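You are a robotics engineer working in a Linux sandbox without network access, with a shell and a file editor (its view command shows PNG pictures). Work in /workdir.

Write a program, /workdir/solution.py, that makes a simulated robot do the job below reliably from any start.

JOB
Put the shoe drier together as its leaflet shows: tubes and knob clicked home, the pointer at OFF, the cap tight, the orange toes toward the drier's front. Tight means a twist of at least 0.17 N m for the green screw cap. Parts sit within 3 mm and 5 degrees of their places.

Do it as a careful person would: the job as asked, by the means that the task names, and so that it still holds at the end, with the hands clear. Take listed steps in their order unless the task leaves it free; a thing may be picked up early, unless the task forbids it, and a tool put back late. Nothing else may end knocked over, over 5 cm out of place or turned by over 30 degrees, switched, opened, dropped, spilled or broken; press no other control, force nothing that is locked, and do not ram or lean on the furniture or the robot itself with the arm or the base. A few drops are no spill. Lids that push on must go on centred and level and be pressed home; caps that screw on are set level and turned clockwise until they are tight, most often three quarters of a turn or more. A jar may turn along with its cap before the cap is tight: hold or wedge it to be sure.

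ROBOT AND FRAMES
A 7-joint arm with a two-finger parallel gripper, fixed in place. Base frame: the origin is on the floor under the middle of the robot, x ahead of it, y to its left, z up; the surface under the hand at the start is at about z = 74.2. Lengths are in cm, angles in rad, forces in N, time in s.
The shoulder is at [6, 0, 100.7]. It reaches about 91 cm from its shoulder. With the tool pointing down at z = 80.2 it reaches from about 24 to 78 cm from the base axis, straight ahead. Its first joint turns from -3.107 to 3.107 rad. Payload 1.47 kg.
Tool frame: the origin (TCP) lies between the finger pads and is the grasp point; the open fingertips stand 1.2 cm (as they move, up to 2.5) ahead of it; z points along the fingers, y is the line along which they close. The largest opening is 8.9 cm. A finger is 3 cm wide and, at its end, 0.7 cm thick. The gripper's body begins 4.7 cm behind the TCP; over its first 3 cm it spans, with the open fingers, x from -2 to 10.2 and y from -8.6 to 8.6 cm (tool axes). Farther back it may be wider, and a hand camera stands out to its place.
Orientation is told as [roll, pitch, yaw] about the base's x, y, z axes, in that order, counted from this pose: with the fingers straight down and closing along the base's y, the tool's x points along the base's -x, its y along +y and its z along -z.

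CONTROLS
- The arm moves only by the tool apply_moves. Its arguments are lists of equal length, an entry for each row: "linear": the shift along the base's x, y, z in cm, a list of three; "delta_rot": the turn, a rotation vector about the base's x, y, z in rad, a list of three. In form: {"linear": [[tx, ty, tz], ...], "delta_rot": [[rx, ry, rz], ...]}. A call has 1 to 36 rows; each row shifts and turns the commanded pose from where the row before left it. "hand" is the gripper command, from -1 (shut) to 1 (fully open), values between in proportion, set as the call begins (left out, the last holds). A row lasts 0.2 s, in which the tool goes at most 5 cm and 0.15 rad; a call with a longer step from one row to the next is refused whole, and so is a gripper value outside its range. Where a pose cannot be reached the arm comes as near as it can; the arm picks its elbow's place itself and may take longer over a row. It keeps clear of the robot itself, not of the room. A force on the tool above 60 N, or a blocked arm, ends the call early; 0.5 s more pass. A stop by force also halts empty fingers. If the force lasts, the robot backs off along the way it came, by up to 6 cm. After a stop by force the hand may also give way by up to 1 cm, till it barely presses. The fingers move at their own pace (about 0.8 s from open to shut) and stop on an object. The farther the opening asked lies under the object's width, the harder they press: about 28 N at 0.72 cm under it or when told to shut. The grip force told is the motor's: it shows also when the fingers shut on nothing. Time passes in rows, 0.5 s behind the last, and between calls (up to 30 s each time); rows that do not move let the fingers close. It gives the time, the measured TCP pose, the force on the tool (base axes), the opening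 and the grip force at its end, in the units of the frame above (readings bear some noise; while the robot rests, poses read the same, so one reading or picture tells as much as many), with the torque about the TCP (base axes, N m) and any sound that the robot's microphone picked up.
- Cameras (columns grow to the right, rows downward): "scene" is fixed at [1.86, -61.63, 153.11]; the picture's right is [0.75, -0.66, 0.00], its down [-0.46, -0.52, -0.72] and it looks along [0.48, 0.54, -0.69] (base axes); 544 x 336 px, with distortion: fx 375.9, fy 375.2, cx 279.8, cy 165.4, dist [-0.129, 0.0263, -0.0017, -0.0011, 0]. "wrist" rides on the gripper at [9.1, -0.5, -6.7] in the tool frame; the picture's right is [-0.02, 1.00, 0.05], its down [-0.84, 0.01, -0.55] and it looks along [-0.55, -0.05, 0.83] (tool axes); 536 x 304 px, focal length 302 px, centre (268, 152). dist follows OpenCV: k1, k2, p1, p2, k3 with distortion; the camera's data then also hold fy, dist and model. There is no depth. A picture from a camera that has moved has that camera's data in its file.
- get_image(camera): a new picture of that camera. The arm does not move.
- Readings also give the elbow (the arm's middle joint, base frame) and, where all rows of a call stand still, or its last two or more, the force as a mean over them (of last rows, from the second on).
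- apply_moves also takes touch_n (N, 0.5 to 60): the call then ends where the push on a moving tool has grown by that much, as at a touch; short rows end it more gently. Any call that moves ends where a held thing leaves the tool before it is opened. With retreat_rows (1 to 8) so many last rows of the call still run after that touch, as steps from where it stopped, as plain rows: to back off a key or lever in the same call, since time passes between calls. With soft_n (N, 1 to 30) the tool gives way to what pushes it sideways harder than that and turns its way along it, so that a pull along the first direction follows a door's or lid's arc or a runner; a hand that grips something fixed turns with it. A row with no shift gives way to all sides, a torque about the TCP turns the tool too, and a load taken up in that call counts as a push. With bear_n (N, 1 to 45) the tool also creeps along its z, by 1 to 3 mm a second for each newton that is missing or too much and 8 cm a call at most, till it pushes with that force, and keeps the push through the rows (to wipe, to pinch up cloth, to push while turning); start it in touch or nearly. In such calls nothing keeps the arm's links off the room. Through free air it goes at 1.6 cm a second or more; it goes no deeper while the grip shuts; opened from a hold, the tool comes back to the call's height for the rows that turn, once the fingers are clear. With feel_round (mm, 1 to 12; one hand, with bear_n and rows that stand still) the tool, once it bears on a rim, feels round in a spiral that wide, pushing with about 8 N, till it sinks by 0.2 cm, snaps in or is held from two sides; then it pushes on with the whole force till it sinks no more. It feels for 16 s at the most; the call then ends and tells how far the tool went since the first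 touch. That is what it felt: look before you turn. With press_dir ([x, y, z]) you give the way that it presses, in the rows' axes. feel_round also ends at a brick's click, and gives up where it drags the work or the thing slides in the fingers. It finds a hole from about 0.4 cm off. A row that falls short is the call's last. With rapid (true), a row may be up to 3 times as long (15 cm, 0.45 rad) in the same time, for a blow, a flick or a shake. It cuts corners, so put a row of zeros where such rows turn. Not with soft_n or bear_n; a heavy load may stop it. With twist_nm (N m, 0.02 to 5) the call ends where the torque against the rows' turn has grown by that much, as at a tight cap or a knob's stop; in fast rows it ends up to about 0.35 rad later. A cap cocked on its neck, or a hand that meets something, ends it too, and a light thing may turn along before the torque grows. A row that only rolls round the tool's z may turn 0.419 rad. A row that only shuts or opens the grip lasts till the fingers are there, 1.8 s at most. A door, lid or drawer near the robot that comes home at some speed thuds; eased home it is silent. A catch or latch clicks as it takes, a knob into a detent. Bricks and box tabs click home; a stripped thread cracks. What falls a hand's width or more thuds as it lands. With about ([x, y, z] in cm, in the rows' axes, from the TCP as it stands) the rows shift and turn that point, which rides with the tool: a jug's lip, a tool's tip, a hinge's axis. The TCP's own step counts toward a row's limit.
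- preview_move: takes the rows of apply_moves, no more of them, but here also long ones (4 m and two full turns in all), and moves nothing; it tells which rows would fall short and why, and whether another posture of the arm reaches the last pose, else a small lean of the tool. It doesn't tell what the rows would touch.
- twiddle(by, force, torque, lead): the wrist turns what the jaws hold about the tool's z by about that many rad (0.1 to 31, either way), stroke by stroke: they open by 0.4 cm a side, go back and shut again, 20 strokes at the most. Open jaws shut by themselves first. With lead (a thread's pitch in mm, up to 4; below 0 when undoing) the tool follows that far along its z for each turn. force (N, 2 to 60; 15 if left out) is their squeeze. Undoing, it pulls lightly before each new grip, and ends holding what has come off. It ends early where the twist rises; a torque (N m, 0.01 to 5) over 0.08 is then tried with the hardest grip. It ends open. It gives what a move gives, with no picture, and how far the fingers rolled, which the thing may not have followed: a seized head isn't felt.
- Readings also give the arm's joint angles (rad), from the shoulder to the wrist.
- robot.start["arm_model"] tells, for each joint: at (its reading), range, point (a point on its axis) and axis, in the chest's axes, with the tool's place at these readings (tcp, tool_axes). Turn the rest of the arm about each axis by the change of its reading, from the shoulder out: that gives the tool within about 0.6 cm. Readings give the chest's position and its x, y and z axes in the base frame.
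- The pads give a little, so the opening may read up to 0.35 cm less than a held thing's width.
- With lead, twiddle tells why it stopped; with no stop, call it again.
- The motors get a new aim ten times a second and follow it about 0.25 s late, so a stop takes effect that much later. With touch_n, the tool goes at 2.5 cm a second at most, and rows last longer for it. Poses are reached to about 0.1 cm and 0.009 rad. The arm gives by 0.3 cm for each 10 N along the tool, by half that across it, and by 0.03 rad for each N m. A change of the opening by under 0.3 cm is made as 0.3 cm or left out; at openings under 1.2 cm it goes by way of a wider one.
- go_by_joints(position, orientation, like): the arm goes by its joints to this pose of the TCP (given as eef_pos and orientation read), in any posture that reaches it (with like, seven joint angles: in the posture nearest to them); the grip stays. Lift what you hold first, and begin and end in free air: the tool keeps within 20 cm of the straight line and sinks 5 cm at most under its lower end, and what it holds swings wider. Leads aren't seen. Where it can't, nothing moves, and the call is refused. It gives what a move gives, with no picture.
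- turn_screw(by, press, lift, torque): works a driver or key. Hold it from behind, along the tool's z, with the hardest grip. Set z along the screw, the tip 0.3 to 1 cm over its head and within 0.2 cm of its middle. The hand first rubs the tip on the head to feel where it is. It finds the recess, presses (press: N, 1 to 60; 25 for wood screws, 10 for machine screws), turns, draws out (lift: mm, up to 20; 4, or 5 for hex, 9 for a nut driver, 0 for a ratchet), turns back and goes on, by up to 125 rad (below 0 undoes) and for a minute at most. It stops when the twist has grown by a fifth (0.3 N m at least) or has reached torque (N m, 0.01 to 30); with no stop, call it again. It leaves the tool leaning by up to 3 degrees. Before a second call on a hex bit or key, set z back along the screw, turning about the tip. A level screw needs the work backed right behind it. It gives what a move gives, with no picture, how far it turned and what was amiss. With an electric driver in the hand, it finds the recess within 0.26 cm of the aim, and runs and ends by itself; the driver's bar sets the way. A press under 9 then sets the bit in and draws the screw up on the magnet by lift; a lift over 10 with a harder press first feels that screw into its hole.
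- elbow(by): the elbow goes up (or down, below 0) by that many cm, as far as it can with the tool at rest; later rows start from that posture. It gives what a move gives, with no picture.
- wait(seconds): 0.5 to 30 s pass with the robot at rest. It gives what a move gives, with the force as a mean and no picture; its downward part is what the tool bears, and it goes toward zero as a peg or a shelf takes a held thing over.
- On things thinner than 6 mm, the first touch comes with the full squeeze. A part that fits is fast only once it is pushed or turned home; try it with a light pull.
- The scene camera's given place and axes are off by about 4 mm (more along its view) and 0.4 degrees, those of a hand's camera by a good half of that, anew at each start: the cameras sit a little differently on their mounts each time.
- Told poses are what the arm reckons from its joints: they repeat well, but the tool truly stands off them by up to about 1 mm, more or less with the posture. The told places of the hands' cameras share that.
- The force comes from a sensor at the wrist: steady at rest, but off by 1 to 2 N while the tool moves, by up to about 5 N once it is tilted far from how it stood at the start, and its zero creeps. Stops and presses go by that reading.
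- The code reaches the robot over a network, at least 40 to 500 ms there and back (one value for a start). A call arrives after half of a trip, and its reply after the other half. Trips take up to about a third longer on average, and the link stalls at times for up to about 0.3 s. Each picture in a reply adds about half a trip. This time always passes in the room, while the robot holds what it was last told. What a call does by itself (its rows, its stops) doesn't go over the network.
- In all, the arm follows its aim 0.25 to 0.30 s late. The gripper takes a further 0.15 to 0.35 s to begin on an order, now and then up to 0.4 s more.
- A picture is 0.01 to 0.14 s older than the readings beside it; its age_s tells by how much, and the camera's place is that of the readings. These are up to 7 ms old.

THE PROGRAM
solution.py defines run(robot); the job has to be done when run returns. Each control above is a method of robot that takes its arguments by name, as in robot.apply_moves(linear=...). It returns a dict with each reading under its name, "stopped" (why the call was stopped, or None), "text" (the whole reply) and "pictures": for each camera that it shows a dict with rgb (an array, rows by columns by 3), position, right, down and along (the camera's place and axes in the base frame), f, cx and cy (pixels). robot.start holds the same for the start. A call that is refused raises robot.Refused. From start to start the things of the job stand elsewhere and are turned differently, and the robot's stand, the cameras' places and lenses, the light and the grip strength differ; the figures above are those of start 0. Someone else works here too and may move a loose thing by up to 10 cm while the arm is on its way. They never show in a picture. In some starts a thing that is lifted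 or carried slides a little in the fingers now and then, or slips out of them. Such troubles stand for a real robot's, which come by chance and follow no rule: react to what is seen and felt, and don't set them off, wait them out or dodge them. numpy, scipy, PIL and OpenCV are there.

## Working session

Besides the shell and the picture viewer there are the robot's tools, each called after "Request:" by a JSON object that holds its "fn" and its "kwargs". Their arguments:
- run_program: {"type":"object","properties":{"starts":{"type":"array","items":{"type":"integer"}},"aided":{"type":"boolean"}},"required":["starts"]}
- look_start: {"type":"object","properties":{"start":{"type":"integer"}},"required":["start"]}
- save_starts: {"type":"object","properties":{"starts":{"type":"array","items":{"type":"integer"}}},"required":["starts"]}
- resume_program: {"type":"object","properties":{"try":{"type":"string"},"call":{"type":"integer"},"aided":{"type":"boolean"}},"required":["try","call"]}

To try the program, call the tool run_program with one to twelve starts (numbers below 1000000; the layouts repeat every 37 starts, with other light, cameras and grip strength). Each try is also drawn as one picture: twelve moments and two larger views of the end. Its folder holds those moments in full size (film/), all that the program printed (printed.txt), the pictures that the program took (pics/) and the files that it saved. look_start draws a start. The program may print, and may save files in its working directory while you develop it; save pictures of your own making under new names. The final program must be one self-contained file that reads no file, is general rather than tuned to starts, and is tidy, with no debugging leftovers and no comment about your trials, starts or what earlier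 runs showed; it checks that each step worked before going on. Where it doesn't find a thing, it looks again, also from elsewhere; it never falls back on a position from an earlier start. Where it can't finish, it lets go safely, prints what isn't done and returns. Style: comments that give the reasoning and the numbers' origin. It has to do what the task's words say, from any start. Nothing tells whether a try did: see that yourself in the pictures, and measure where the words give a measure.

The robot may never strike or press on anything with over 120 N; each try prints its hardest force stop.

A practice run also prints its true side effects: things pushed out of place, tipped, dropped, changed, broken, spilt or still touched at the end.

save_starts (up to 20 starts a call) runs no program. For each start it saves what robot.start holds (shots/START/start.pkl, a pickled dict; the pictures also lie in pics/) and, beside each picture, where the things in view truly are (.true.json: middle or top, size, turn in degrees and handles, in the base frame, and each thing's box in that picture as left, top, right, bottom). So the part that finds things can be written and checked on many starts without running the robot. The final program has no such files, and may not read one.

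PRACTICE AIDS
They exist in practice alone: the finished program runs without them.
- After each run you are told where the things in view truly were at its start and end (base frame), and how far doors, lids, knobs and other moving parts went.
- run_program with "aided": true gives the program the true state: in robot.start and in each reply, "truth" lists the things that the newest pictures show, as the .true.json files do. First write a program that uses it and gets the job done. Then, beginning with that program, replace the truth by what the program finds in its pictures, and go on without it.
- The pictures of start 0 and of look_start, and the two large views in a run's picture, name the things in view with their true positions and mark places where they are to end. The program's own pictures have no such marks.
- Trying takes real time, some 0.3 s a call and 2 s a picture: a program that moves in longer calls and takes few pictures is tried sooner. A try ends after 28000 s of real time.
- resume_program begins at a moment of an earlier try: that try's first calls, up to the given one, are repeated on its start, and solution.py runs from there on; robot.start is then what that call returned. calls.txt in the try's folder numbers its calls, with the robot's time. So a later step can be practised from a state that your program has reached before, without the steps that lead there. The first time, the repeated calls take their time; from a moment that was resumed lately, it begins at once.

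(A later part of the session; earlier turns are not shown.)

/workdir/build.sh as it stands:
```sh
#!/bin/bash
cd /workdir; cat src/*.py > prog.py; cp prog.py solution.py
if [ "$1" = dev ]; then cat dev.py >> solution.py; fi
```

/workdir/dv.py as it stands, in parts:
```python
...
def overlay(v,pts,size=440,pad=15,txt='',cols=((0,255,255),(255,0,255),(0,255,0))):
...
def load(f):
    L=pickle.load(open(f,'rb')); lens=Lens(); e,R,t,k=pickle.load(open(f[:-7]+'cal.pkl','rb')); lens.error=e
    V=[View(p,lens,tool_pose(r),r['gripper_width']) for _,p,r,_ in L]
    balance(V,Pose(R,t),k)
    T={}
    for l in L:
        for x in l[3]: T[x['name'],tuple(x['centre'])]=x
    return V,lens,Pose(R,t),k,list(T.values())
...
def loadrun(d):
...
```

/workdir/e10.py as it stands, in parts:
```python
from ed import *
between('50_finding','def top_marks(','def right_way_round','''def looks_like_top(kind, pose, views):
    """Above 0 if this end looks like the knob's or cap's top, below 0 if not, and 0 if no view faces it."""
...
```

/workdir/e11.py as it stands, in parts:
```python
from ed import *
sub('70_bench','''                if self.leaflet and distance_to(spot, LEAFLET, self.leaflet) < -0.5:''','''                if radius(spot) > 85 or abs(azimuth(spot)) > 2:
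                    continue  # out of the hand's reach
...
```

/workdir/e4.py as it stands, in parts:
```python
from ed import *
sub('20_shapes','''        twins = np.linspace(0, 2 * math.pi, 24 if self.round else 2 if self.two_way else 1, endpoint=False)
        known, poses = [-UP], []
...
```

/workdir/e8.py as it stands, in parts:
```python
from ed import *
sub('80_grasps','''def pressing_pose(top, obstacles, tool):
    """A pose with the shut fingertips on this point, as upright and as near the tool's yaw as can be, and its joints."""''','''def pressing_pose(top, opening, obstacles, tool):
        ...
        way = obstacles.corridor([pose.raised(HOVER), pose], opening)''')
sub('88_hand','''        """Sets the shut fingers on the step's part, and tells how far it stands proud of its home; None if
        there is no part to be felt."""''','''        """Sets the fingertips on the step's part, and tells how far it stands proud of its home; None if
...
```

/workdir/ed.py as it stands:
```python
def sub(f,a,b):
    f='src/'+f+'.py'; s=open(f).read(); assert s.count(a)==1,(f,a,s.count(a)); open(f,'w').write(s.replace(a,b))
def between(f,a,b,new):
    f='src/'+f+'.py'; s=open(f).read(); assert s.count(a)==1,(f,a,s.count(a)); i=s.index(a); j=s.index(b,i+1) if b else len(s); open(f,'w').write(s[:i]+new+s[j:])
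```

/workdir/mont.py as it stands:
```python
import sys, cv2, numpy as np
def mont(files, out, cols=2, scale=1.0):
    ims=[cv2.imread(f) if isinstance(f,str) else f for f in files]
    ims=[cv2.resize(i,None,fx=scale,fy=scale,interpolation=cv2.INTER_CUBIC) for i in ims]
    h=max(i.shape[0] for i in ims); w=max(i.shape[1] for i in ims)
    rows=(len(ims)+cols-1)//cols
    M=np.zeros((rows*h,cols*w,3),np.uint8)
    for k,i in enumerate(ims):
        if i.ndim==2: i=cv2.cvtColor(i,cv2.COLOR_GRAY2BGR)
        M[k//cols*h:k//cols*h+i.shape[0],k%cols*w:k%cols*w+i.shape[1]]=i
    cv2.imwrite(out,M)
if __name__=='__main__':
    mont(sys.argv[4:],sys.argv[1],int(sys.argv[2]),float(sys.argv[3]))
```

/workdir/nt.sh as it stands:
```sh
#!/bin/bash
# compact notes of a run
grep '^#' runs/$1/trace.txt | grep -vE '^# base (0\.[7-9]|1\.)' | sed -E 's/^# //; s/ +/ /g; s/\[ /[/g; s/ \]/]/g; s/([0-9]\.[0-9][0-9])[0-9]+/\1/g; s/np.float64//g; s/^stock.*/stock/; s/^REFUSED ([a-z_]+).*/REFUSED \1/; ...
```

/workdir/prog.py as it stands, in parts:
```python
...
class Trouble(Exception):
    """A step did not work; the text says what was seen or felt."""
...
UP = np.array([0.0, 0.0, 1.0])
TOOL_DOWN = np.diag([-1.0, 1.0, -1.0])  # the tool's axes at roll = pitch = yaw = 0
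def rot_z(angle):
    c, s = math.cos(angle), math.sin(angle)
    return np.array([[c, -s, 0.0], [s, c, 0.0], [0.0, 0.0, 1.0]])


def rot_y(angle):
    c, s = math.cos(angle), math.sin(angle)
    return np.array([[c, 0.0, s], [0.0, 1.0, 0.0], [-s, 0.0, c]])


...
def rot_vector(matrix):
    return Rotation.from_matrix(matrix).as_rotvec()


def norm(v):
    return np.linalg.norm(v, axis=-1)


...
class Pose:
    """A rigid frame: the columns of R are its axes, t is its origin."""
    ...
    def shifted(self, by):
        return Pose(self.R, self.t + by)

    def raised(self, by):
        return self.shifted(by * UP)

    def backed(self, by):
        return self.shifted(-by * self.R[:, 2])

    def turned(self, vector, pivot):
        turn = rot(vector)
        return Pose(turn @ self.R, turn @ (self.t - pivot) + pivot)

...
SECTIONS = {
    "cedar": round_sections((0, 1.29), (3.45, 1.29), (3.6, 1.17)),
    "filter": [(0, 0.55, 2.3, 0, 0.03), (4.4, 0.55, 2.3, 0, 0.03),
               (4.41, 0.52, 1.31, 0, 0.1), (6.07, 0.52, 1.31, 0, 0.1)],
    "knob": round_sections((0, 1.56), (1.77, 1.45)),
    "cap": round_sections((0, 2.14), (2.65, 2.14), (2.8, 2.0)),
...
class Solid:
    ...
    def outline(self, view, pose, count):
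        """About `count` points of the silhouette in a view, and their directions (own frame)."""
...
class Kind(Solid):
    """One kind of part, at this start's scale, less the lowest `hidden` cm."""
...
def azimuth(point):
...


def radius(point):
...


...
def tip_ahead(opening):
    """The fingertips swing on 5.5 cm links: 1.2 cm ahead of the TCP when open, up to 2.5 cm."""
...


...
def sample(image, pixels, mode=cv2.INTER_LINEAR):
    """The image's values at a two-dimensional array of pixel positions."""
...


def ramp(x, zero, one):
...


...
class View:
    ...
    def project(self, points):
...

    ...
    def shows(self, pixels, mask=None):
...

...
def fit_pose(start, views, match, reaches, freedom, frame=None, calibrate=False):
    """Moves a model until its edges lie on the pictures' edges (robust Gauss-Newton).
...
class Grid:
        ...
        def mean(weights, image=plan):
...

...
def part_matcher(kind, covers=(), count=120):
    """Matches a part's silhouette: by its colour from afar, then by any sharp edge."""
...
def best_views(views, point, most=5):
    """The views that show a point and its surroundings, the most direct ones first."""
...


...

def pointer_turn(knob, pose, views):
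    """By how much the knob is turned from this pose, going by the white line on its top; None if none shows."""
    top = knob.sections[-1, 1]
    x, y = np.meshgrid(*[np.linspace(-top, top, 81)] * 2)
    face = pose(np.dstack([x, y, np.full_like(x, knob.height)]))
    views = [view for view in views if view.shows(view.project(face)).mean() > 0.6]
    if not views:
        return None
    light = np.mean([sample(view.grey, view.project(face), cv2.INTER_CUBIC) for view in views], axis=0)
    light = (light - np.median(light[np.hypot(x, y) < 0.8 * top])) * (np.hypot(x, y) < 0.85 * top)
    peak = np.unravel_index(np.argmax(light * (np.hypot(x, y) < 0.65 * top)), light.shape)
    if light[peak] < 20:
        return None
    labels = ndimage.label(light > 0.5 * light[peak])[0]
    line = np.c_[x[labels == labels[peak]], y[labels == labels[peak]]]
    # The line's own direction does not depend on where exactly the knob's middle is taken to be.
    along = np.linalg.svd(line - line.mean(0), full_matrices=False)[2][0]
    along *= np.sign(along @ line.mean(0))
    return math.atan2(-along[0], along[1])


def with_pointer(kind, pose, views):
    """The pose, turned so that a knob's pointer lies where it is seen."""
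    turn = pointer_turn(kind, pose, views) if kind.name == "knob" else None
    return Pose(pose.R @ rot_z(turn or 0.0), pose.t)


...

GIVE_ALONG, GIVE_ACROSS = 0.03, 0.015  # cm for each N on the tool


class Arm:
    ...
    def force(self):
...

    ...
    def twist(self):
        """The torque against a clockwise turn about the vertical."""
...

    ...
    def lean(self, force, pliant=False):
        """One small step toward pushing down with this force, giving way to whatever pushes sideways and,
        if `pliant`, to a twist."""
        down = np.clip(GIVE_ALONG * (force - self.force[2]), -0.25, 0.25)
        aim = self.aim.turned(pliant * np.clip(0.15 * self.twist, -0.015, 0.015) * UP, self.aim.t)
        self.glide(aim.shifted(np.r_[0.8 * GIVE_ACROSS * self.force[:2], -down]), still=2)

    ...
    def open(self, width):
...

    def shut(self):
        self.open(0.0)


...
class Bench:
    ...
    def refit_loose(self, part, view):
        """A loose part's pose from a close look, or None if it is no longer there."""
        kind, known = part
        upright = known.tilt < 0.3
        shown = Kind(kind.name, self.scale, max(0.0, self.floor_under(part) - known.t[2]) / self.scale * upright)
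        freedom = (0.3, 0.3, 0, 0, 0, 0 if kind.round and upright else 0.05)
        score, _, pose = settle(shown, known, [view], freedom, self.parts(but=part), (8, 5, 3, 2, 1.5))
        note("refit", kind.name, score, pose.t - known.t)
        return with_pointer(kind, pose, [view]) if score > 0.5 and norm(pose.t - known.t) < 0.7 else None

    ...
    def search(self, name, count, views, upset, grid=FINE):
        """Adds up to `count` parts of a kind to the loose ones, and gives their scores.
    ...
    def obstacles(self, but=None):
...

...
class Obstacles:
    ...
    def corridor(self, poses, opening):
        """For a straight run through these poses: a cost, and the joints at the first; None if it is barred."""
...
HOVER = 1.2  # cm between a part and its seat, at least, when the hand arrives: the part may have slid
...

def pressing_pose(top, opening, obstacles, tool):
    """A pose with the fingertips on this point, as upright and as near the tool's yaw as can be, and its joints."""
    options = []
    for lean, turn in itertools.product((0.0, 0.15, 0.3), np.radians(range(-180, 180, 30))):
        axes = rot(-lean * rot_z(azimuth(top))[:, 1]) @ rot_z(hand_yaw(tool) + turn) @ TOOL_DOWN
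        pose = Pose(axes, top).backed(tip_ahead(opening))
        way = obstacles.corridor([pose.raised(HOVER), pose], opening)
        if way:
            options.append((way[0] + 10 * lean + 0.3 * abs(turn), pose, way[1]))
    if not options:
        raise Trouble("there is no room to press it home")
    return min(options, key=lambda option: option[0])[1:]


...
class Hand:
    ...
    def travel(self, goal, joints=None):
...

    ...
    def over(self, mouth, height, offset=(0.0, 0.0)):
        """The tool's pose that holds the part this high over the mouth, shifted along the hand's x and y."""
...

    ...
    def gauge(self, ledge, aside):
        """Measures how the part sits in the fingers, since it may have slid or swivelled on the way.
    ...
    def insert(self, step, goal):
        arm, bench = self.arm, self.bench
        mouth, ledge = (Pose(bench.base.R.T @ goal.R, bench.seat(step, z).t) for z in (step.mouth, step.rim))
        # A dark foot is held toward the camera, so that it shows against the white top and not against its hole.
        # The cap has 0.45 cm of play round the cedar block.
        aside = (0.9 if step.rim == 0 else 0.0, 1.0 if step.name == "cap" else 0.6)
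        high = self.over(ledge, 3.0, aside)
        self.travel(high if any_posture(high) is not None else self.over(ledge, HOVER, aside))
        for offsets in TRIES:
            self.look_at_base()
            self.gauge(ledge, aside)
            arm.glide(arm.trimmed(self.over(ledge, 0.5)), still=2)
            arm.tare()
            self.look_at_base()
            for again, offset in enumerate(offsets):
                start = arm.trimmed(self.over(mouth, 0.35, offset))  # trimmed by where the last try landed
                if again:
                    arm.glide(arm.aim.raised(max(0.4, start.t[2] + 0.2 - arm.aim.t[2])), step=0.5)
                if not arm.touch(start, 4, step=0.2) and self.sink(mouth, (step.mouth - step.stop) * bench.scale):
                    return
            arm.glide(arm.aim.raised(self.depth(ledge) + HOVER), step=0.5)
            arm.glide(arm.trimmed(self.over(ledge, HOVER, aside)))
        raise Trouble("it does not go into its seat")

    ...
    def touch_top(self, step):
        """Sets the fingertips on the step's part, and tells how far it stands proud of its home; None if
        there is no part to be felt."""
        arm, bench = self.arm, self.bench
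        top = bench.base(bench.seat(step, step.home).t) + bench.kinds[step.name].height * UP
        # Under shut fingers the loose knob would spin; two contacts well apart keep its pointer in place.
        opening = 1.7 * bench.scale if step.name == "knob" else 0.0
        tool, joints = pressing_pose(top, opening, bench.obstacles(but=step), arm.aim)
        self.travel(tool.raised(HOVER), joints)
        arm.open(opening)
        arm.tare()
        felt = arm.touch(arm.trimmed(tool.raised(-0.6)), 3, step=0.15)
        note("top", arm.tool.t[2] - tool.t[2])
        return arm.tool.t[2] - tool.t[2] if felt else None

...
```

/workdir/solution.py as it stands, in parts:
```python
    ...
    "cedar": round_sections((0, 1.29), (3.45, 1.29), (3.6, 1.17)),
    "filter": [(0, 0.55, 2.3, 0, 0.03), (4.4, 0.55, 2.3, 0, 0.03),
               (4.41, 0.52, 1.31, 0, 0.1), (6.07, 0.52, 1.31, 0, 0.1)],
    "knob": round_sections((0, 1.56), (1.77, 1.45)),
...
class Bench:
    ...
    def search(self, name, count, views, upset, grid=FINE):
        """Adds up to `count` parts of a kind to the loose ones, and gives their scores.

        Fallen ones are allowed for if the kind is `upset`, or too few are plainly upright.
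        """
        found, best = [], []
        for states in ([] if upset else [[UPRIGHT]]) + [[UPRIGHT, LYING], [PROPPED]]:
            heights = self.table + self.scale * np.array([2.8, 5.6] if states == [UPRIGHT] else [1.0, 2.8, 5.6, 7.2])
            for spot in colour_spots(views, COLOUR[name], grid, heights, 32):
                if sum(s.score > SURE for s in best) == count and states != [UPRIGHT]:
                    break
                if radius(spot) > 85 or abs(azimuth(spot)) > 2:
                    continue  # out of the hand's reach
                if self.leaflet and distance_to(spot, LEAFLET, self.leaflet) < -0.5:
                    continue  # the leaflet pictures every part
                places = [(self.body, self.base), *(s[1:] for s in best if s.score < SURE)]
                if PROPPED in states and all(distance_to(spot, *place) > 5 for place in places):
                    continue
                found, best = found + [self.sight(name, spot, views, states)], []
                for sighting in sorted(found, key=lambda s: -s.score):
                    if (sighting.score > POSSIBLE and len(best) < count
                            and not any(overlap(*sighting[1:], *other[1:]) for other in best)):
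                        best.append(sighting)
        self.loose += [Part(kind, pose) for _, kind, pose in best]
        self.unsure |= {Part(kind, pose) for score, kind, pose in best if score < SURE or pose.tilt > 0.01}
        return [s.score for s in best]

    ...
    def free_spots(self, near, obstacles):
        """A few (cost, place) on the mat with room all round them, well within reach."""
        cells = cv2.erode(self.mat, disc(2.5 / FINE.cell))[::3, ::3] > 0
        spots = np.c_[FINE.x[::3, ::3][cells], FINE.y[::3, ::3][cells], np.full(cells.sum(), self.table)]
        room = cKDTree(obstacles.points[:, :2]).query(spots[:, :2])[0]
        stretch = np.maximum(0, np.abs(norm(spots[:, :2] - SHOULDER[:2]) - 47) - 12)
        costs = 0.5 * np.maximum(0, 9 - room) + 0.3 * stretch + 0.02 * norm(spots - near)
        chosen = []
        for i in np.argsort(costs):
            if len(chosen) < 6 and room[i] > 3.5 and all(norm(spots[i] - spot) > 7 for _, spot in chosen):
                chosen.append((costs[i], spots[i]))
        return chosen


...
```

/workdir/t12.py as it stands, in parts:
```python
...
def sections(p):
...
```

```bash
cd /workdir && cat > t35.py <<'EOF'
from dv import *
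def vec(l,k): return np.array(eval(re.search(k+r'=(\[[^]]*\])',l).group(1)))
for d in sorted(glob.glob('runs/01[1-4]*')):
    T=open(d+'/trace.txt').read().split('\n')
    try: j=[i for i,l in enumerate(T) if l.startswith('# pressed')][0]
    except: continue
    i=max(i for i in range(j) if T[i].startswith('# top'))
    a,b=T[i-1],T[j-1]; yaw=vec(a,' o')[2]; p=vec(a,' p'); az=azimuth(p)
    L=pickle.load(open(d+'/log.pkl','rb')); n=int(b.split()[0]); Y=[]
    for l in L:
        t={t['name']:t for t in l['truth'] or []}
        if 'black timer knob' in t and 'shoe drier base' in t: Y.append((l['n'],(t['black timer knob']['yaw']-t['shoe drier base']['yaw']+180)%360-180))
    try: dy=[y for m,y in Y if m>n][0]-[y for m,y in Y if m<n][-1]
    except: continue
    dp=vec(b,' p')-p
    print(d[5:],'rot %3d'%dy,'x-rad %4.0f'%((np.degrees(yaw-az)+90)%180-90),'r %.0f'%radius(p),'tool',(dp@rot_z(yaw))[:2].round(2),'rad',(dp@rot_z(az))[:2].round(2),'F',(vec(b,'mF')@rot_z(az)).round(0),'n',j-i-1)
EOF
python3 t35.py
```

```text
011_start0 rot   0 x-rad   46 r 46 tool [-0.02  0.  ] rad [-0.02 -0.02] F [-4.  1. 12.] n 3
011_start1 rot   0 x-rad  -47 r 52 tool [0.02 0.  ] rad [ 0.02 -0.01] F [-3. -1. 11.] n 3
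011_start10 rot   0 x-rad  -29 r 53 tool [-0.01 -0.01] rad [-0.01  0.  ] F [-7. -0. 22.] n 6
011_start3 rot   0 x-rad   -7 r 39 tool [ 0.05 -0.01] rad [-0.05  0.02] F [-8. -1. 33.] n 7
011_start4 rot   0 x-rad   50 r 56 tool [-0.02  0.02] rad [-0.03  0.  ] F [-7.  1. 22.] n 6
011_start5 rot   0 x-rad  -84 r 55 tool [-0.   -0.01] rad [-0.01  0.  ] F [-6. -1. 21.] n 6
011_start6 rot  -1 x-rad  -20 r 58 tool [-0.03  0.03] rad [-0.02  0.04] F [-8. -0. 37.] n 11
011_start7 rot   0 x-rad   17 r 44 tool [-0.02  0.01] rad [-0.02  0.01] F [-2. -0.  8.] n 2
011_start8 rot   0 x-rad   17 r 58 tool [ 0.   -0.03] rad [ 0.01 -0.03] F [-5.  0. 13.] n 4
011_start9 rot   0 x-rad  -66 r 42 tool [-0.02 -0.01] rad [ 0.02 -0.02] F [-9. -1. 31.] n 7
012_start11 rot   1 x-rad   25 r 43 tool [-0.02 -0.02] rad [-0.01 -0.03] F [-8.  1. 38.] n 9
012_start12 rot   0 x-rad   29 r 55 tool [-0.03  0.01] rad [-0.04 -0.  ] F [-5.  0. 24.] n 7
012_start14 rot   0 x-rad   44 r 46 tool [0.01 0.  ] rad [-0.01 -0.01] F [-7.  0. 17.] n 4
012_start15 rot  -4 x-rad  -84 r 45 tool [ 0.05 -0.08] rad [0.07 0.06] F [-5. -0. 18.] n 4
012_start16 rot   0 x-rad    7 r 48 tool [ 0.02 -0.02] rad [-0.02  0.01] F [-3. -0. 10.] n 3
012_start4 rot   0 x-rad   49 r 56 tool [-0.06  0.06] rad [-0.08 -0.01] F [-7.  0. 22.] n 6
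012_start6 rot  -3 x-rad  -39 r 58 tool [-0.01 -0.04] rad [-0.03 -0.02] F [-9. -0. 40.] n 12
012_start7 rot   1 x-rad  -14 r 44 tool [0.03 0.01] rad [-0.03 -0.  ] F [-2. -0.  8.] n 2
013_start17 rot   6 x-rad  -45 r 51 tool [0.08 0.06] rad [ 0.1  -0.02] F [-5. -0. 20.] n 5
013_start18 rot   0 x-rad  -42 r 40 tool [-0.01 -0.  ] rad [ 0.01 -0.  ] F [-4. -0. 13.] n 3
013_start20 rot   5 x-rad  -54 r 47 tool [-0.    0.01] rad [0.01 0.01] F [-10.   1.  34.] n 8
013_start22 rot   0 x-rad  -38 r 55 tool [-0.05 -0.05] rad [-0.07 -0.01] F [-9. -0. 38.] n 11
013_start23 rot   0 x-rad   59 r 52 tool [0.02 0.01] rad [-0.   -0.02] F [-9.  1. 40.] n 11
014_start24 rot   0 x-rad  -43 r 52 tool [0.05 0.02] rad [-0.05  0.02] F [-7. -0. 33.] n 9
014_start25 rot   0 x-rad    9 r 59 tool [0.03 0.01] rad [-0.03 -0.01] F [-6.  0. 20.] n 6
014_start26 rot   0 x-rad   38 r 44 tool [-0.07  0.03] rad [0.07 0.02] F [-7. -0. 28.] n 7
014_start27 rot   0 x-rad  -50 r 64 tool [-0.   -0.02] rad [0.02 0.01] F [-3. -0.  9.] n 3
014_start28 rot   7 x-rad   13 r 51 tool [0.13 0.12] rad [0.1  0.15] F [-6.  1. 37.] n 12
014_start29 rot  -3 x-rad  -13 r 56 tool [-0.   -0.03] rad [0.01 0.03] F [-7.  0. 28.] n 8
014_start30 rot   0 x-rad   73 r 45 tool [ 0.01 -0.01] rad [-0.01 -0.01] F [-3. -0.  9.] n 2
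014_start31 rot   0 x-rad  -46 r 57 tool [ 0.   -0.18] rad [0.13 0.13] F [-5. -0. 21.] n 6
014_start32 rot   0 x-rad  -55 r 55 tool [ 0.01 -0.1 ] rad [0.07 0.07] F [-6.  1. 28.] n 8
014_start33 rot  -1 x-rad   32 r 49 tool [-0.   -0.04] rad [ 0.02 -0.04] F [-3. -0. 11.] n 3
014_start35 rot  -1 x-rad  -73 r 55 tool [-0.04 -0.01] rad [-0.02  0.03] F [-3.  0. 10.] n 3
014_start36 rot   0 x-rad  -25 r 46 tool [-0.01  0.04] rad [0.01 0.04] F [-7.  1. 24.] n 6
```

```bash
cd /workdir && tr_() { sed -E 's/ F=\[[^]]*\]//; s/ T=\[[^]]*\]//; s/ mF=(None|\[[^]]*\])//; s/apply //; s/ t=[0-9.]+//' | cut -c1-150; }; grep -A34 -m1 '^# PLAN knob' runs/014_start28/trace.txt | grep -v '^# base' | tr_; cat t11.py | head -20
```

```text
# PLAN knob True 2.047 0.000 0.000
  88 go_by {} p=[48.75, 39.74, 90.56] o=[-0.002, 0.014, -2.372] w=2.28 j7=-0.016 ez=125.31  
  89 go_by {} p=[61.95, 3.43, 90.55] o=[-0.002, -0.002, -2.857] w=2.28 j7=-0.225 ez=126.29  
  90 go_by {} p=[62.0, 3.4, 82.89] o=[-0.002, -0.002, -2.857] w=2.28 j7=-0.225 ez=124.49  
  91 {'hand': 0.23102091060895935} p=[62.0, 3.3, 82.88] o=[-0.002, -0.002, -2.857] w=5.47 j7=-0.227 ez=124.51  
  92 look[31]
# refit knob 0.937 [ 0.08  -0.047  0.   ]
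  93 {} p=[62.07, 3.34, 81.89] o=[-0.002, 0.0, -2.857] w=5.47 j7=-0.227 ez=124.21  
  94 {'touch_n': 6} p=[62.05, 3.36, 79.25] o=[-0.002, -0.002, -2.857] w=5.47 j7=-0.225 ez=123.41  
  95 {'hand': -1.0} p=[62.05, 3.36, 79.28] o=[-0.002, 0.0, -2.857] w=3.31 j7=-0.225 ez=123.41  
# grip 0.032
  96 {} p=[62.09, 3.32, 82.27] o=[-0.002, 0.0, -2.857] w=3.31 j7=-0.225 ez=124.32  
  97 go_by {} p=[44.83, 32.27, 87.84] o=[0.002, 0.005, 1.3] w=3.31 j7=2.531 ez=128.1  
  98 look[32]
  99 {'touch_n': 3} p=[44.88, 32.22, 85.46] o=[-0.004, -0.005, 1.291] w=3.31 j7=2.536 ez=127.81  
  100 look[33]
  101 {} p=[44.77, 32.22, 85.44] o=[0.005, -0.003, 1.301] w=3.31 j7=2.522 ez=127.69  
  102 {'touch_n': 2.5} p=[44.82, 32.22, 84.85] o=[0.005, -0.003, 1.301] w=3.31 j7=2.522 ez=127.6 stopped in row 9: the force on the tool changed by as
# touch 0.064
  103 {} p=[44.75, 32.18, 85.53] o=[0.005, -0.002, 1.301] w=3.31 j7=2.522 ez=127.8  
# held [0.983 0.987] [0.019 0.025] -0.007
  104 {} p=[45.47, 32.12, 85.37] o=[0.0, 0.014, -0.04] w=3.31 j7=3.053 ez=102.32  
  105 look[34]
  106 {'touch_n': 4} p=[45.29, 32.2, 85.13] o=[-0.003, 0.011, -0.049] w=3.31 j7=3.061 ez=98.0  
  107 {'touch_n': 5} p=[45.36, 32.14, 83.79] o=[-0.003, 0.011, -0.049] w=3.31 j7=3.061 ez=98.92 stopped in row 12: the force on the tool changed by as
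# sink 0.075 [0.116 0.06 ]
  108 {'hand': -0.03146067415730325} p=[45.31, 32.13, 83.78] o=[-0.003, 0.011, -0.049] w=4.32 j7=3.063 ez=99.4  
  109 {} p=[45.37, 32.19, 86.4] o=[-0.002, 0.011, -0.049] w=4.32 j7=3.061 ez=100.4  
  110 look[35]
# in seat 1.000 [-0.081  0.052 -0.006]
  111 look[36]
from dv import *
R=loadrun(sys.argv[1])
ims=[]
for i in map(int,sys.argv[2:]):
    im=R[i].v.raw[...,::-1].copy(); cv2.putText(im,str(i),(3,16),0,.6,(0,0,255),2); ims.append(im)
mont(ims,'v/a.png',3,1.0)
```

```bash
cd /workdir && cat > t36.py <<'EOF'
from dv import *
R=loadrun('014_start28'); ims=[]
for i in (31,32,33,34,35):
    r=R[i]; k=r.K['knob']; p=(r.v.tool@r.held.pose) if r.held else [q.pose for q in r.parts if q.kind.name=='knob'][0]
    a=pointer_turn(k,p,[r.v]); print(i,a and np.degrees(a))
    ims.append(overlay(r.v,p(k.outline(r.v,p,30)[0]),300,12,str(i)))
mont(ims,'v/a.png',5,1.0)
EOF
python3 t36.py
```

```text
31 0.18306504256853648
32 -12.673087970973333
33 76.36893129387592
34 -78.87732525182844
35 -77.98016388633599
```

View /workdir/v/a.png

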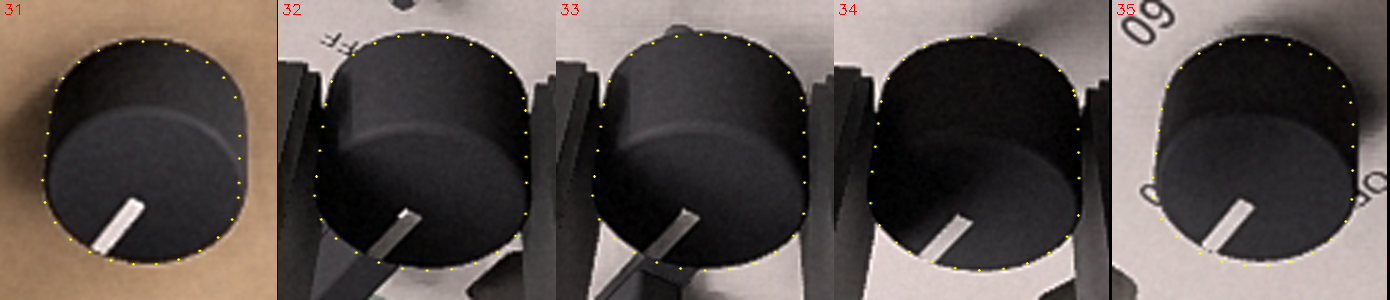

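```bash
cd /workdir && cp prog.py prog_old.py && cat > e12.py <<'EOF'
from ed import *
between('50_finding','def pointer_turn(','def with_pointer','''def pointer_turn(knob, pose, views):
    """By how much the knob is turned from this pose, going by the white line on its top; None if none shows."""
    views = [view for view in views if view.shows(view.project(pose(knob.rings[-1] * [0.7, 0.7, 1]))).mean() > 0.6]
    if not views:
        return None
    across, along = knob.sections[-1, 1] * np.array(np.meshgrid(np.linspace(-0.3, 0.3, 31), np.linspace(0.3, 0.85, 14)))
    strip = np.dstack([across, along, np.full_like(across, knob.height)])

    def ridge(turn):
        """How much lighter than its sides a radial strip is. Logarithms make it the same in shade and in light."""
        points = pose(strip @ rot_z(turn).T)
        light = np.mean([np.log(sample(view.grey, view.project(points)) + 8) for view in views], axis=0)
        return light - np.maximum(light[:, :1], light[:, -1:])

    turn = max(np.radians(range(-180, 180, 4)), key=lambda t: np.median(ridge(t)[:, 12:19].mean(1)))
    light = ridge(turn)
    peaks = light.max(1)
    if np.median(peaks) < 0.25:
        return None
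    rows = peaks > 0.5 * np.median(peaks)
    weights = ramp(light[rows] / peaks[rows, None], 0.4, 0.8)
    # The line's own direction does not depend on where exactly the knob's middle is taken to be.
    return turn - math.atan(theilslopes(weights @ across[0] / weights.sum(1), along[rows, 0])[0])


''')
sub('70_bench','''        return with_pointer(kind, pose, [view]) if score > 0.5''','''        return pose if score > 0.5''')
sub('88_hand','''            self.gauge(ledge, aside)
''','''            self.gauge(ledge, aside)
            if norm(rot_vector(self.over(ledge, 0).R @ arm.tool.R.T)) > 0.5:  # from afar, the pointer was misjudged
                self.travel(self.over(ledge, 3.0))
''')
between('80_grasps','def pressing_pose(',None,'''def pressing_pose(top, obstacles, tool, spins):
    """An upright pose, or nearly so, with the shut fingertips on this point, and its joints.

    Under load the hand creeps outward. On a part that `spins`, the fingertips' edge is therefore laid along
    that way, so that the creep points at the part's axis.
    """
    options = []
    for lean, turn in itertools.product((0.0, 0.15, 0.3), np.radians(range(-180, 180, 15))):
        pose = Pose(rot_z(azimuth(top)) @ rot_y(-lean) @ rot_z(turn) @ TOOL_DOWN, top).backed(tip_ahead(0))
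        way = obstacles.corridor([pose.raised(HOVER), pose], 0.0)
        if way:
            cost = way[0] + 10 * lean + 0.15 * norm(rot_vector(pose.R @ tool.R.T)) + 4 * spins * abs(math.sin(turn))
            options.append((cost, pose, way[1]))
    if not options:
        raise Trouble("there is no room to press it home")
    return min(options, key=lambda option: option[0])[1:]


''')
sub('88_hand','''        # Under shut fingers the loose knob would spin; two contacts well apart keep its pointer in place.
        opening = 1.7 * bench.scale if step.name == "knob" else 0.0
        tool, joints = pressing_pose(top, opening, bench.obstacles(but=step), arm.aim)
        self.travel(tool.raised(HOVER), joints)
        arm.open(opening)''','''        tool, joints = pressing_pose(top, bench.obstacles(but=step), arm.aim, spins=step.name == "knob")
        self.travel(tool.raised(HOVER), joints)
        arm.shut()''')
sub('88_hand','Sets the fingertips on','Sets the shut fingers on')
sub('60_arm','''        """One small step toward pushing down with this force, giving way to whatever pushes sideways and,
        if `pliant`, to a twist."""
        down = np.clip(GIVE_ALONG * (force - self.force[2]), -0.25, 0.25)
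        aim = self.aim.turned(pliant * np.clip(0.15 * self.twist, -0.015, 0.015) * UP, self.aim.t)
''','''        """One small step toward pushing down with this force, giving way to whatever pushes sideways.

        If `pliant`, it also gives way to a twist; otherwise the hand is taken to bear on something firm.
        """
        down = np.clip(GIVE_ALONG * (force - self.force[2]), -0.25, 0.25)
        if pliant:
            aim = self.aim.turned(np.clip(0.15 * self.twist, -0.015, 0.015) * UP, self.aim.t)
        else:
            aim = self.aim.shifted(-CREEP * down * rot_z(azimuth(self.aim.t))[:, 0])
''')
sub('60_arm','''# cm for each N on the tool
''','''# cm for each N on the tool
CREEP = 0.35  # pushing down on something firm, the arm bends the hand outward by this share of its aim's descent
''')
EOF
python3 e12.py; head -22 src/10_geometry.py
```

```text
import itertools
import math
import re
from collections import namedtuple

import cv2
import numpy as np
from scipy import ndimage
from scipy.spatial import ConvexHull, cKDTree
from scipy.spatial.transform import Rotation

cv2.setNumThreads(1)  # processor time passes in the room, so idle worker threads only cost


class Trouble(Exception):
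    """A step did not work; the text says what was seen or felt."""


# ---------------------------------------------------------------------------------------------
# Geometry (cm, rad)
# ---------------------------------------------------------------------------------------------
```

```bash
cd /workdir && sed -i 's/^from scipy.spatial.transform import Rotation/&\nfrom scipy.stats import theilslopes/' src/10_geometry.py && ./build.sh dev && cat > t37.py <<'EOF'
from dv import *
import prog_old
E={'survey':[],'held':[],'seat':[]}
for d in sorted(glob.glob('runs/01[1-4]*')):
    R=loadrun(d[5:]); k=R[0].K['knob']; n=0
    def err(tag,p,V,yaw,i):
        a=[f(k,p,V) for f in (prog_old.pointer_turn,pointer_turn)]
        e=[999 if x is None else (np.degrees(p.yaw+x)-yaw+180)%360-180 for x in a]; E[tag].append(e)
        if abs(e[1])>(8 if tag=='survey' else 2.2): print(d,tag,i,np.round(e,1))
    T=[t for x in R[:21] for t in x.truth or [] if t['name']=='black timer knob']
    r=[x for x in R if x.parts][0]; p=[q.pose for q in r.parts if q.kind is k][0]
    if T: err('survey',p,best_views([x.v for x in R[2:21]],p.t),T[-1]['yaw'],0)
    last=[x.i for x in R if x.held and x.held.kind is k]
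    if not last: continue
    for r in R[last[-1]-1:last[-1]+4]:
        T=[t for t in r.truth or [] if t['name']=='black timer knob']
        P=[r.v.tool@r.held.pose] if r.held and r.held.kind is k else [q.pose for q in r.parts if q.kind is k]
        if T and P and r.reading['gripper_width']>2.5 and norm(P[0].t-r.v.tool.t)<9: err('held' if r.held else 'seat',P[0],[r.v],T[0]['yaw'],r.i)
for t,e in E.items(): e=np.abs(np.array(e)); print(t,len(e),np.percentile(e,[50,90,100],axis=0).T)
EOF
python3 t37.py
```

```text
runs/012_start12 held 35 [ 7.1 -2.9]
runs/014_start28 seat 37 [-13.8  16.6]
survey 35 [[0.623 1.5   2.909]
 [0.751 1.413 1.774]]
held 70 [[ 0.578  3.847 76.419]
 [ 0.402  1.422  2.879]]
seat 92 [[ 0.583  1.441 13.823]
 [ 0.374  0.893 16.566]]
```

```bash
cd /workdir && tr_() { sed -E 's/ F=\[[^]]*\]//; s/ T=\[[^]]*\]//; s/ mF=(None|\[[^]]*\])//; s/apply //' | cut -c1-220; }; grep -B14 -A2 -m1 'TROUBLE the part slipped' runs/014_start27/trace.txt | grep -v '^# base' | tr_; for s in runs/01[1-4]*; do grep -B1 'left the tool' $s/trace.txt | grep -v '^#' | grep -v '^--' | sed -E 's/ F=.*(w=[0-9.]+).*(\[.*|$)/ \1 \2/' | sed "s/^/${s:5}/" ; done | cut -c1-130
```

```text
# PLAN orange nozzle True 0.210 0.000 0.000
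  478 go_by {} t=841.0 p=[22.93, -33.02, 90.01] o=[-0.004, 0.654, 2.908] w=5.6 j7=-1.836 ez=129.81  
  479 go_by {} t=843.1 p=[26.79, -34.0, 90.03] o=[-0.002, -0.002, 2.909] w=5.6 j7=-0.785 ez=130.51  
  480 go_by {} t=844.2 p=[26.84, -33.93, 86.01] o=[-0.003, -0.002, 2.909] w=5.6 j7=-0.787 ez=130.32  
  481 {'hand': 0.4920700655834713} t=845.7 p=[26.76, -33.94, 86.03] o=[-0.003, 0.0, 2.909] w=6.6 j7=-0.789 ez=130.29  
  482 look[99]
# refit orange nozzle 0.835 [-0.003  0.041 -0.   ]
  483 {} t=847.0 p=[26.81, -33.95, 85.03] o=[-0.002, 0.0, 2.916] w=6.6 j7=-0.798 ez=130.21  
  484 {'touch_n': 6} t=850.1 p=[26.81, -33.95, 80.29] o=[-0.004, 0.0, 2.916] w=6.6 j7=-0.803 ez=129.6  
  485 {'hand': -1.0} t=852.3 p=[26.81, -33.96, 80.31] o=[-0.004, 0.0, 2.916] w=4.45 j7=-0.803 ez=129.6  
# grip 0.010
  486 {} t=853.6 p=[26.79, -33.94, 83.35] o=[-0.004, 0.0, 2.918] w=4.45 j7=-0.799 ez=130.11  
  487 go_by {} t=855.6 p=[26.8, -33.98, 104.88] o=[-0.004, 0.0, 2.916] w=4.45 j7=-0.801 ez=130.32  
  488 go_by {} t=857.5 p=[35.48, -41.21, 107.68] o=[-0.019, -0.003, -2.976] w=0.0 j7=-1.119 ez=129.21 the held thing left the tool; the commanded pose is now the measured one ['heard: thud, thud']
# TROUBLE the part slipped out of the fingers
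  489 {'hand': -1.0} t=858.6 p=[35.24, -41.36, 108.3] o=[-0.006, 0.0, -2.985] w=0.0 j7=-1.114 ez=129.32  ['heard: thud']
  490 {'hand': 0.22240714423515673} t=860.5 p=[35.24, -41.35, 108.31] o=[-0.006, 0.0, -2.985] w=5.4 j7=-1.114 ez=129.32  
011_start4  452 apply {} t=777.9 p=[36.26, 5.07, 82.6] o=[-0.009, 0.0, -2.421] w=1.32 
011_start4  453 go_by {} t=779.8 p=[36.29, 5.11, 99.85] o=[-0.002, 0.008, -2.421] w=0.0 ['heard: thud, thud']
011_start7  88 go_by {} t=119.0 p=[36.41, -21.78, 93.77] o=[0.002, 0.0, -2.941] w=1.15 
011_start7  89 go_by {} t=121.5 p=[43.64, -15.89, 92.04] o=[0.002, -0.005, 2.379] w=0.0 ['heard: thud']
013_start17  64 go_by {} t=154.5 p=[58.72, 23.24, 118.99] o=[-0.002, -0.526, 0.669] w=3.6 
013_start17  65 go_by {} t=156.6 p=[54.69, 24.13, 118.45] o=[-0.007, -0.41, 1.108] w=0.0 ['heard: thud']
014_start24  229 apply {} t=433.6 p=[41.23, 38.47, 85.07] o=[-0.003, 0.0, -3.06] w=1.79 
014_start27  487 go_by {} t=855.6 p=[26.8, -33.98, 104.88] o=[-0.004, 0.0, 2.916] w=4.45 
014_start27  488 go_by {} t=857.5 p=[35.48, -41.21, 107.68] o=[-0.019, -0.003, -2.976] w=0.0 ['heard: thud, thud']
014_start28  145 apply {} t=259.9 p=[44.83, 33.21, 83.52] o=[-0.005, -0.016, 0.926] w=2.48 
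014_start30  334 apply {} t=616.1 p=[67.45, -17.43, 82.61] o=[0.0, -0.002, 0.454] w=1.32 
014_start30  335 go_by {} t=617.1 p=[67.45, -17.43, 82.57] o=[0.0, -0.002, 0.454] w=0.0 
014_start30  386 apply {} t=701.4 p=[70.22, 38.87, 82.67] o=[-0.002, 0.269, -1.827] w=1.36 
014_start36  127 apply {} t=202.6 p=[51.86, 2.22, 85.03] o=[-0.003, 0.0, -0.391] w=1.85 
```

View /workdir/runs/014_start27/film.png

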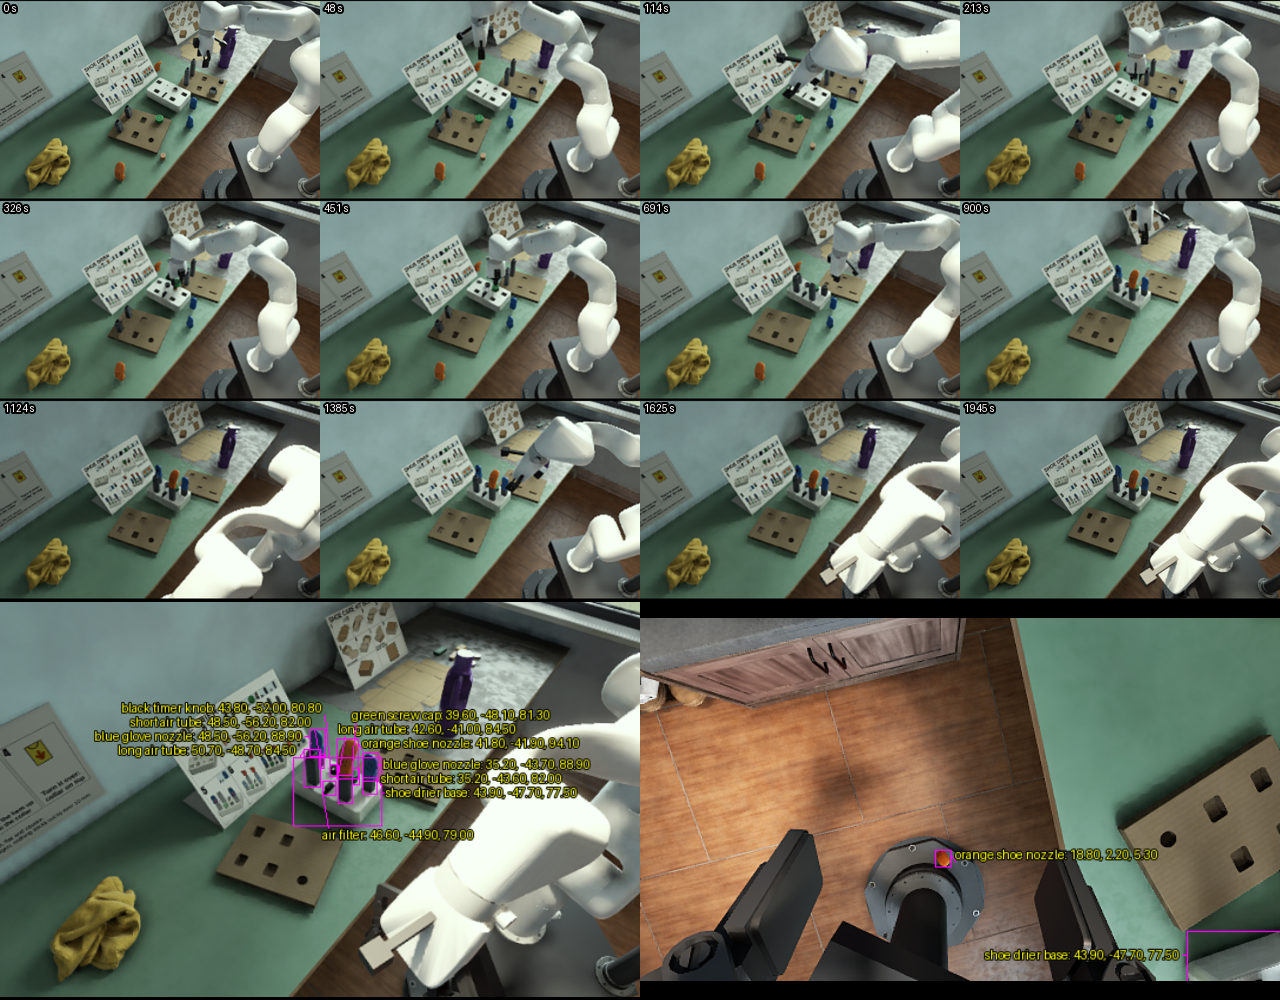

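```bash
cd /workdir && for s in 24 25 26 30 32 33 36; do ./nt.sh 014_start$s | grep -m1 'PLAN filter' | cut -c13-330; done; cat > t38.py <<'EOF'
from dv import *
ims=[]
for s in (24,30,33,36):
    R=loadrun('014_start%d'%s); k=R[0].K['filter']; I=[x.i for x in R if x.held and x.held.kind is k]
    r=R[I[1]]; p=r.v.tool@R[I[2]].held.pose; ims.append(overlay(r.v,p(k.outline(r.v,p,40)[0]),330,15,str(s)))
    r=R[I[-1]+1]; p=[q.pose for q in r.parts if q.kind is k][0]; k=Kind('filter',r.k,4.0); ims.append(overlay(r.v,p(k.outline(r.v,p,40)[0]),330,15,str(s)))
mont(ims,'v/a.png',8,1.0)
EOF
python3 t38.py
```

```text
True 1.21 .00 .00|refit filter .72 [-.02 .09 .]|grip .16|touch .00|held [.62 .26] [.07 .01] .01|sink -.01 [.11 -.01]|in seat .34 [.00 .05 .05]|TROUBLE it is not seen in its seat|in seat 1.00 [-.00 -.00 -.13]|top .06|scores [.88 .86 .86 .81 .91 .89 .85 .90 .85]|scores [.87 .86 .86 .80 .91 .87 .84 .91 .86]|stock
True 1.59 .00 .00|refit filter .72 [.05 .00 .]|grip .17|touch -.03|held [.72 .15] [-.20 -.01] -.03|sink -4.01 [-.07 .00]|sink -.92 [-.06 .01]|sink -.52 [-.04 .02]|sink -.04 [-.03 .04]|in seat .69 [-.00 .04 .08]
True 1.39 .00 .00|refit filter .68 [-.11 .05 .]|grip .18|touch -.00|held [.92 .77] [-.17 .00] -.02|sink -4.03 [.02 -.04]|sink -3.98 [-.02 -.04]|sink -3.99 [-.05 -.02]|sink -.50 [-.04 .00]|sink -.01 [-.01 -.01]|in seat .77 [.04 -.01 .07]
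True 1.44 .00 .00|refit filter .83 [.11 -.03 .]|grip .16|touch -.00|held [.80 .72] [.00 -.03] .02|sink -4.07 [.03 .07]|sink -.02 [.02 -.03]|in seat .59 [.04 .04 .00]
True 1.35 .00 .00|refit filter .83 [-.01 .02 .]|grip .19|touch -.03|held [.74 .73] [-.10 .06] -.02|sink -3.42 [-.03 .01]|sink -.33 [-.02 -.00]|sink -.08 [-.04 .02]|in seat .63 [.03 .02 .10]
True 1.48 .00 .00|refit filter .77 [.14 .04 .]|grip .12|touch -.06|held [.69 .30] [-.05 .01] -.02|sink -.06 [.06 -.00]|in seat .66 [-.00 .04 .03]
True 1.49 .00 .00|refit filter .84 [.13 -.08 .]|grip .17|touch -.01|held [.78 .47] [.11 .01] .00|sink -4.18 [.06 .02]|sink .00 [.11 .04]|in seat .64 [-.00 .01 -.05]
```

View /workdir/v/a.png

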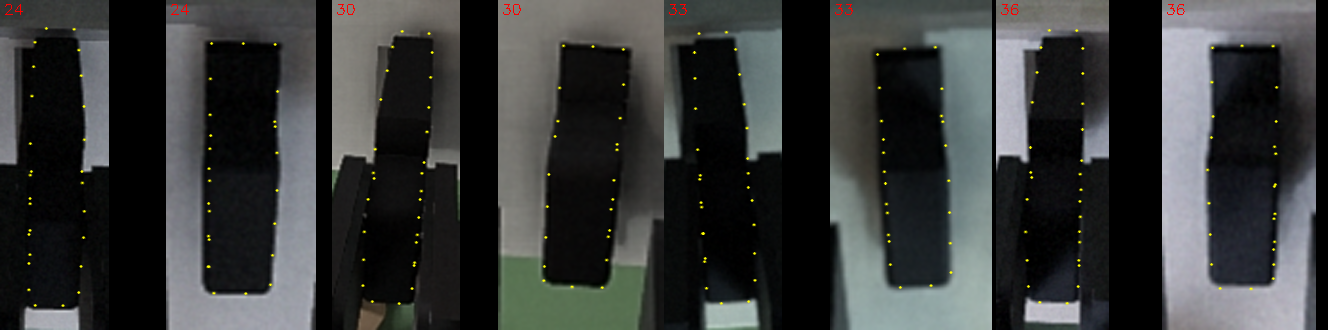

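```bash
cd /workdir && cat > t39.py <<'EOF'
from dv import *
import prog
D=[]
for s in (24,25,26,27,28,29,30,31,32,33,35,36):
    R=loadrun('014_start%d'%s); k=R[0].K['filter']; I=[x.i for x in R if x.held and x.held.kind is k]
    r=R[I[1]]; D.append((0,r.k,r.v,r.v.tool@R[I[2]].held.pose))
    r=R[I[-1]+1]; D.append((4.0,r.k,r.v,[q.pose for q in r.parts if q.kind is k][0]))
    r=R[I[0]-1]; D.append((1.2,r.k,r.v,[q.pose for q in r.parts if q.kind is k][0]))
print([np.array(t['size'])/r.k for t in r.truth if t['name']=='air filter'])
for bx,tx in itertools.product((.55,.58,.61),(.52,.56,.6)):
    prog.SECTIONS['filter']=[(0,bx,2.3,0,.03),(4.4,bx,2.3,0,.03),(4.41,tx,1.31,0,.1),(6.07,tx,1.31,0,.1)]
    S=np.array([fit_pose(p,[v],part_matcher(Kind('filter',k,h)),(5,3,2,1.5),(.1,.1,.1*(h==4),0,0,0.01)).support for h,k,v,p in D]).reshape(-1,3)
    print(bx,tx,S.mean(0),S.min(0))
EOF
python3 t39.py
```

```text
[array([1.211, 4.565, 6.055])]
0.55 0.52 [0.76  0.72  0.757] [0.394 0.533 0.628]
0.55 0.56 [0.783 0.934 0.882] [0.375 0.849 0.724]
0.55 0.6 [0.809 0.94  0.895] [0.375 0.867 0.74 ]
0.58 0.52 [0.84  0.824 0.778] [0.273 0.653 0.679]
0.58 0.56 [0.865 0.977 0.911] [0.576 0.919 0.72 ]
0.58 0.6 [0.845 0.971 0.919] [0.312 0.901 0.839]
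0.61 0.52 [0.811 0.878 0.814] [0.571 0.705 0.718]
0.61 0.56 [0.804 0.987 0.949] [0.529 0.918 0.885]
0.61 0.6 [0.812 0.972 0.951] [0.588 0.889 0.909]
```

```bash
cd /workdir && cat > e13.py <<'EOF'
from ed import *
sub('20_shapes','''[(0, 0.55, 2.3, 0, 0.03), (4.4, 0.55, 2.3, 0, 0.03),
               (4.41, 0.52, 1.31, 0, 0.1), (6.07, 0.52, 1.31, 0, 0.1)]''','''[(0, 0.59, 2.3, 0, 0.03), (4.4, 0.59, 2.3, 0, 0.03),
               (4.41, 0.58, 1.31, 0, 0.1), (6.07, 0.58, 1.31, 0, 0.1)]''')
sub('70_bench','radius(spot) > 85 or abs(azimuth(spot)) > 2:','radius(spot) > 93 or abs(azimuth(spot)) > 2.1:')
sub('70_bench','''        """A few (cost, place) on the mat with room all round them, well within reach."""''','''        """A few (cost, place) on the mat with room all round them, well within reach and away from its edges."""''')
sub('70_bench','''        costs = 0.5 * np.maximum(0, 9 - room) + 0.3 * stretch + 0.02 * norm(spots - near)
''','''        sides = ConvexHull(spots[:, :2]).equations
        brink = np.maximum(0, 12 + (spots[:, :2] @ sides[:, :2].T + sides[:, 2]).max(1))
        costs = 0.5 * np.maximum(0, 9 - room) + 0.3 * stretch + 0.1 * brink + 0.02 * norm(spots - near)
''')
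EOF
python3 e13.py; ./build.sh dev; cat dev_lay.py >> solution.py; sed -i 's/^    if _ST.get(.laid.): return/    if _ST.get("laid") or _ST.setdefault("skip", round(self.bench.base.t[0]) in (40, 46) and self.bench.base.t[1] > 36): return/' solution.py; python3 -c "import solution"; for s in 17 18 20 22 19 21 13 2; do python3 - <<EOF
import json,glob
T=json.load(open(glob.glob('shots/$s/pics/*scene*true.json')[0])); T=T if isinstance(T,list) else list(T.values())[0]
print($s,[t['centre'] for t in T if 'base' in t['name']])
EOF
done
```

```text
Traceback (most recent call last):
  File "<stdin>", line 3, in <module>
TypeError: 'float' object is not iterable
Traceback (most recent call last):
  File "<stdin>", line 3, in <module>
TypeError: 'float' object is not iterable
Traceback (most recent call last):
  File "<stdin>", line 3, in <module>
TypeError: 'float' object is not iterable
Traceback (most recent call last):
  File "<stdin>", line 3, in <module>
TypeError: 'float' object is not iterable
Traceback (most recent call last):
  File "<stdin>", line 3, in <module>
TypeError: 'float' object is not iterable
Traceback (most recent call last):
  File "<stdin>", line 3, in <module>
TypeError: 'float' object is not iterable
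Traceback (most recent call last):
  File "<stdin>", line 3, in <module>
TypeError: 'float' object is not iterable
Traceback (most recent call last):
  File "<stdin>", line 3, in <module>
TypeError: 'float' object is not iterable
```

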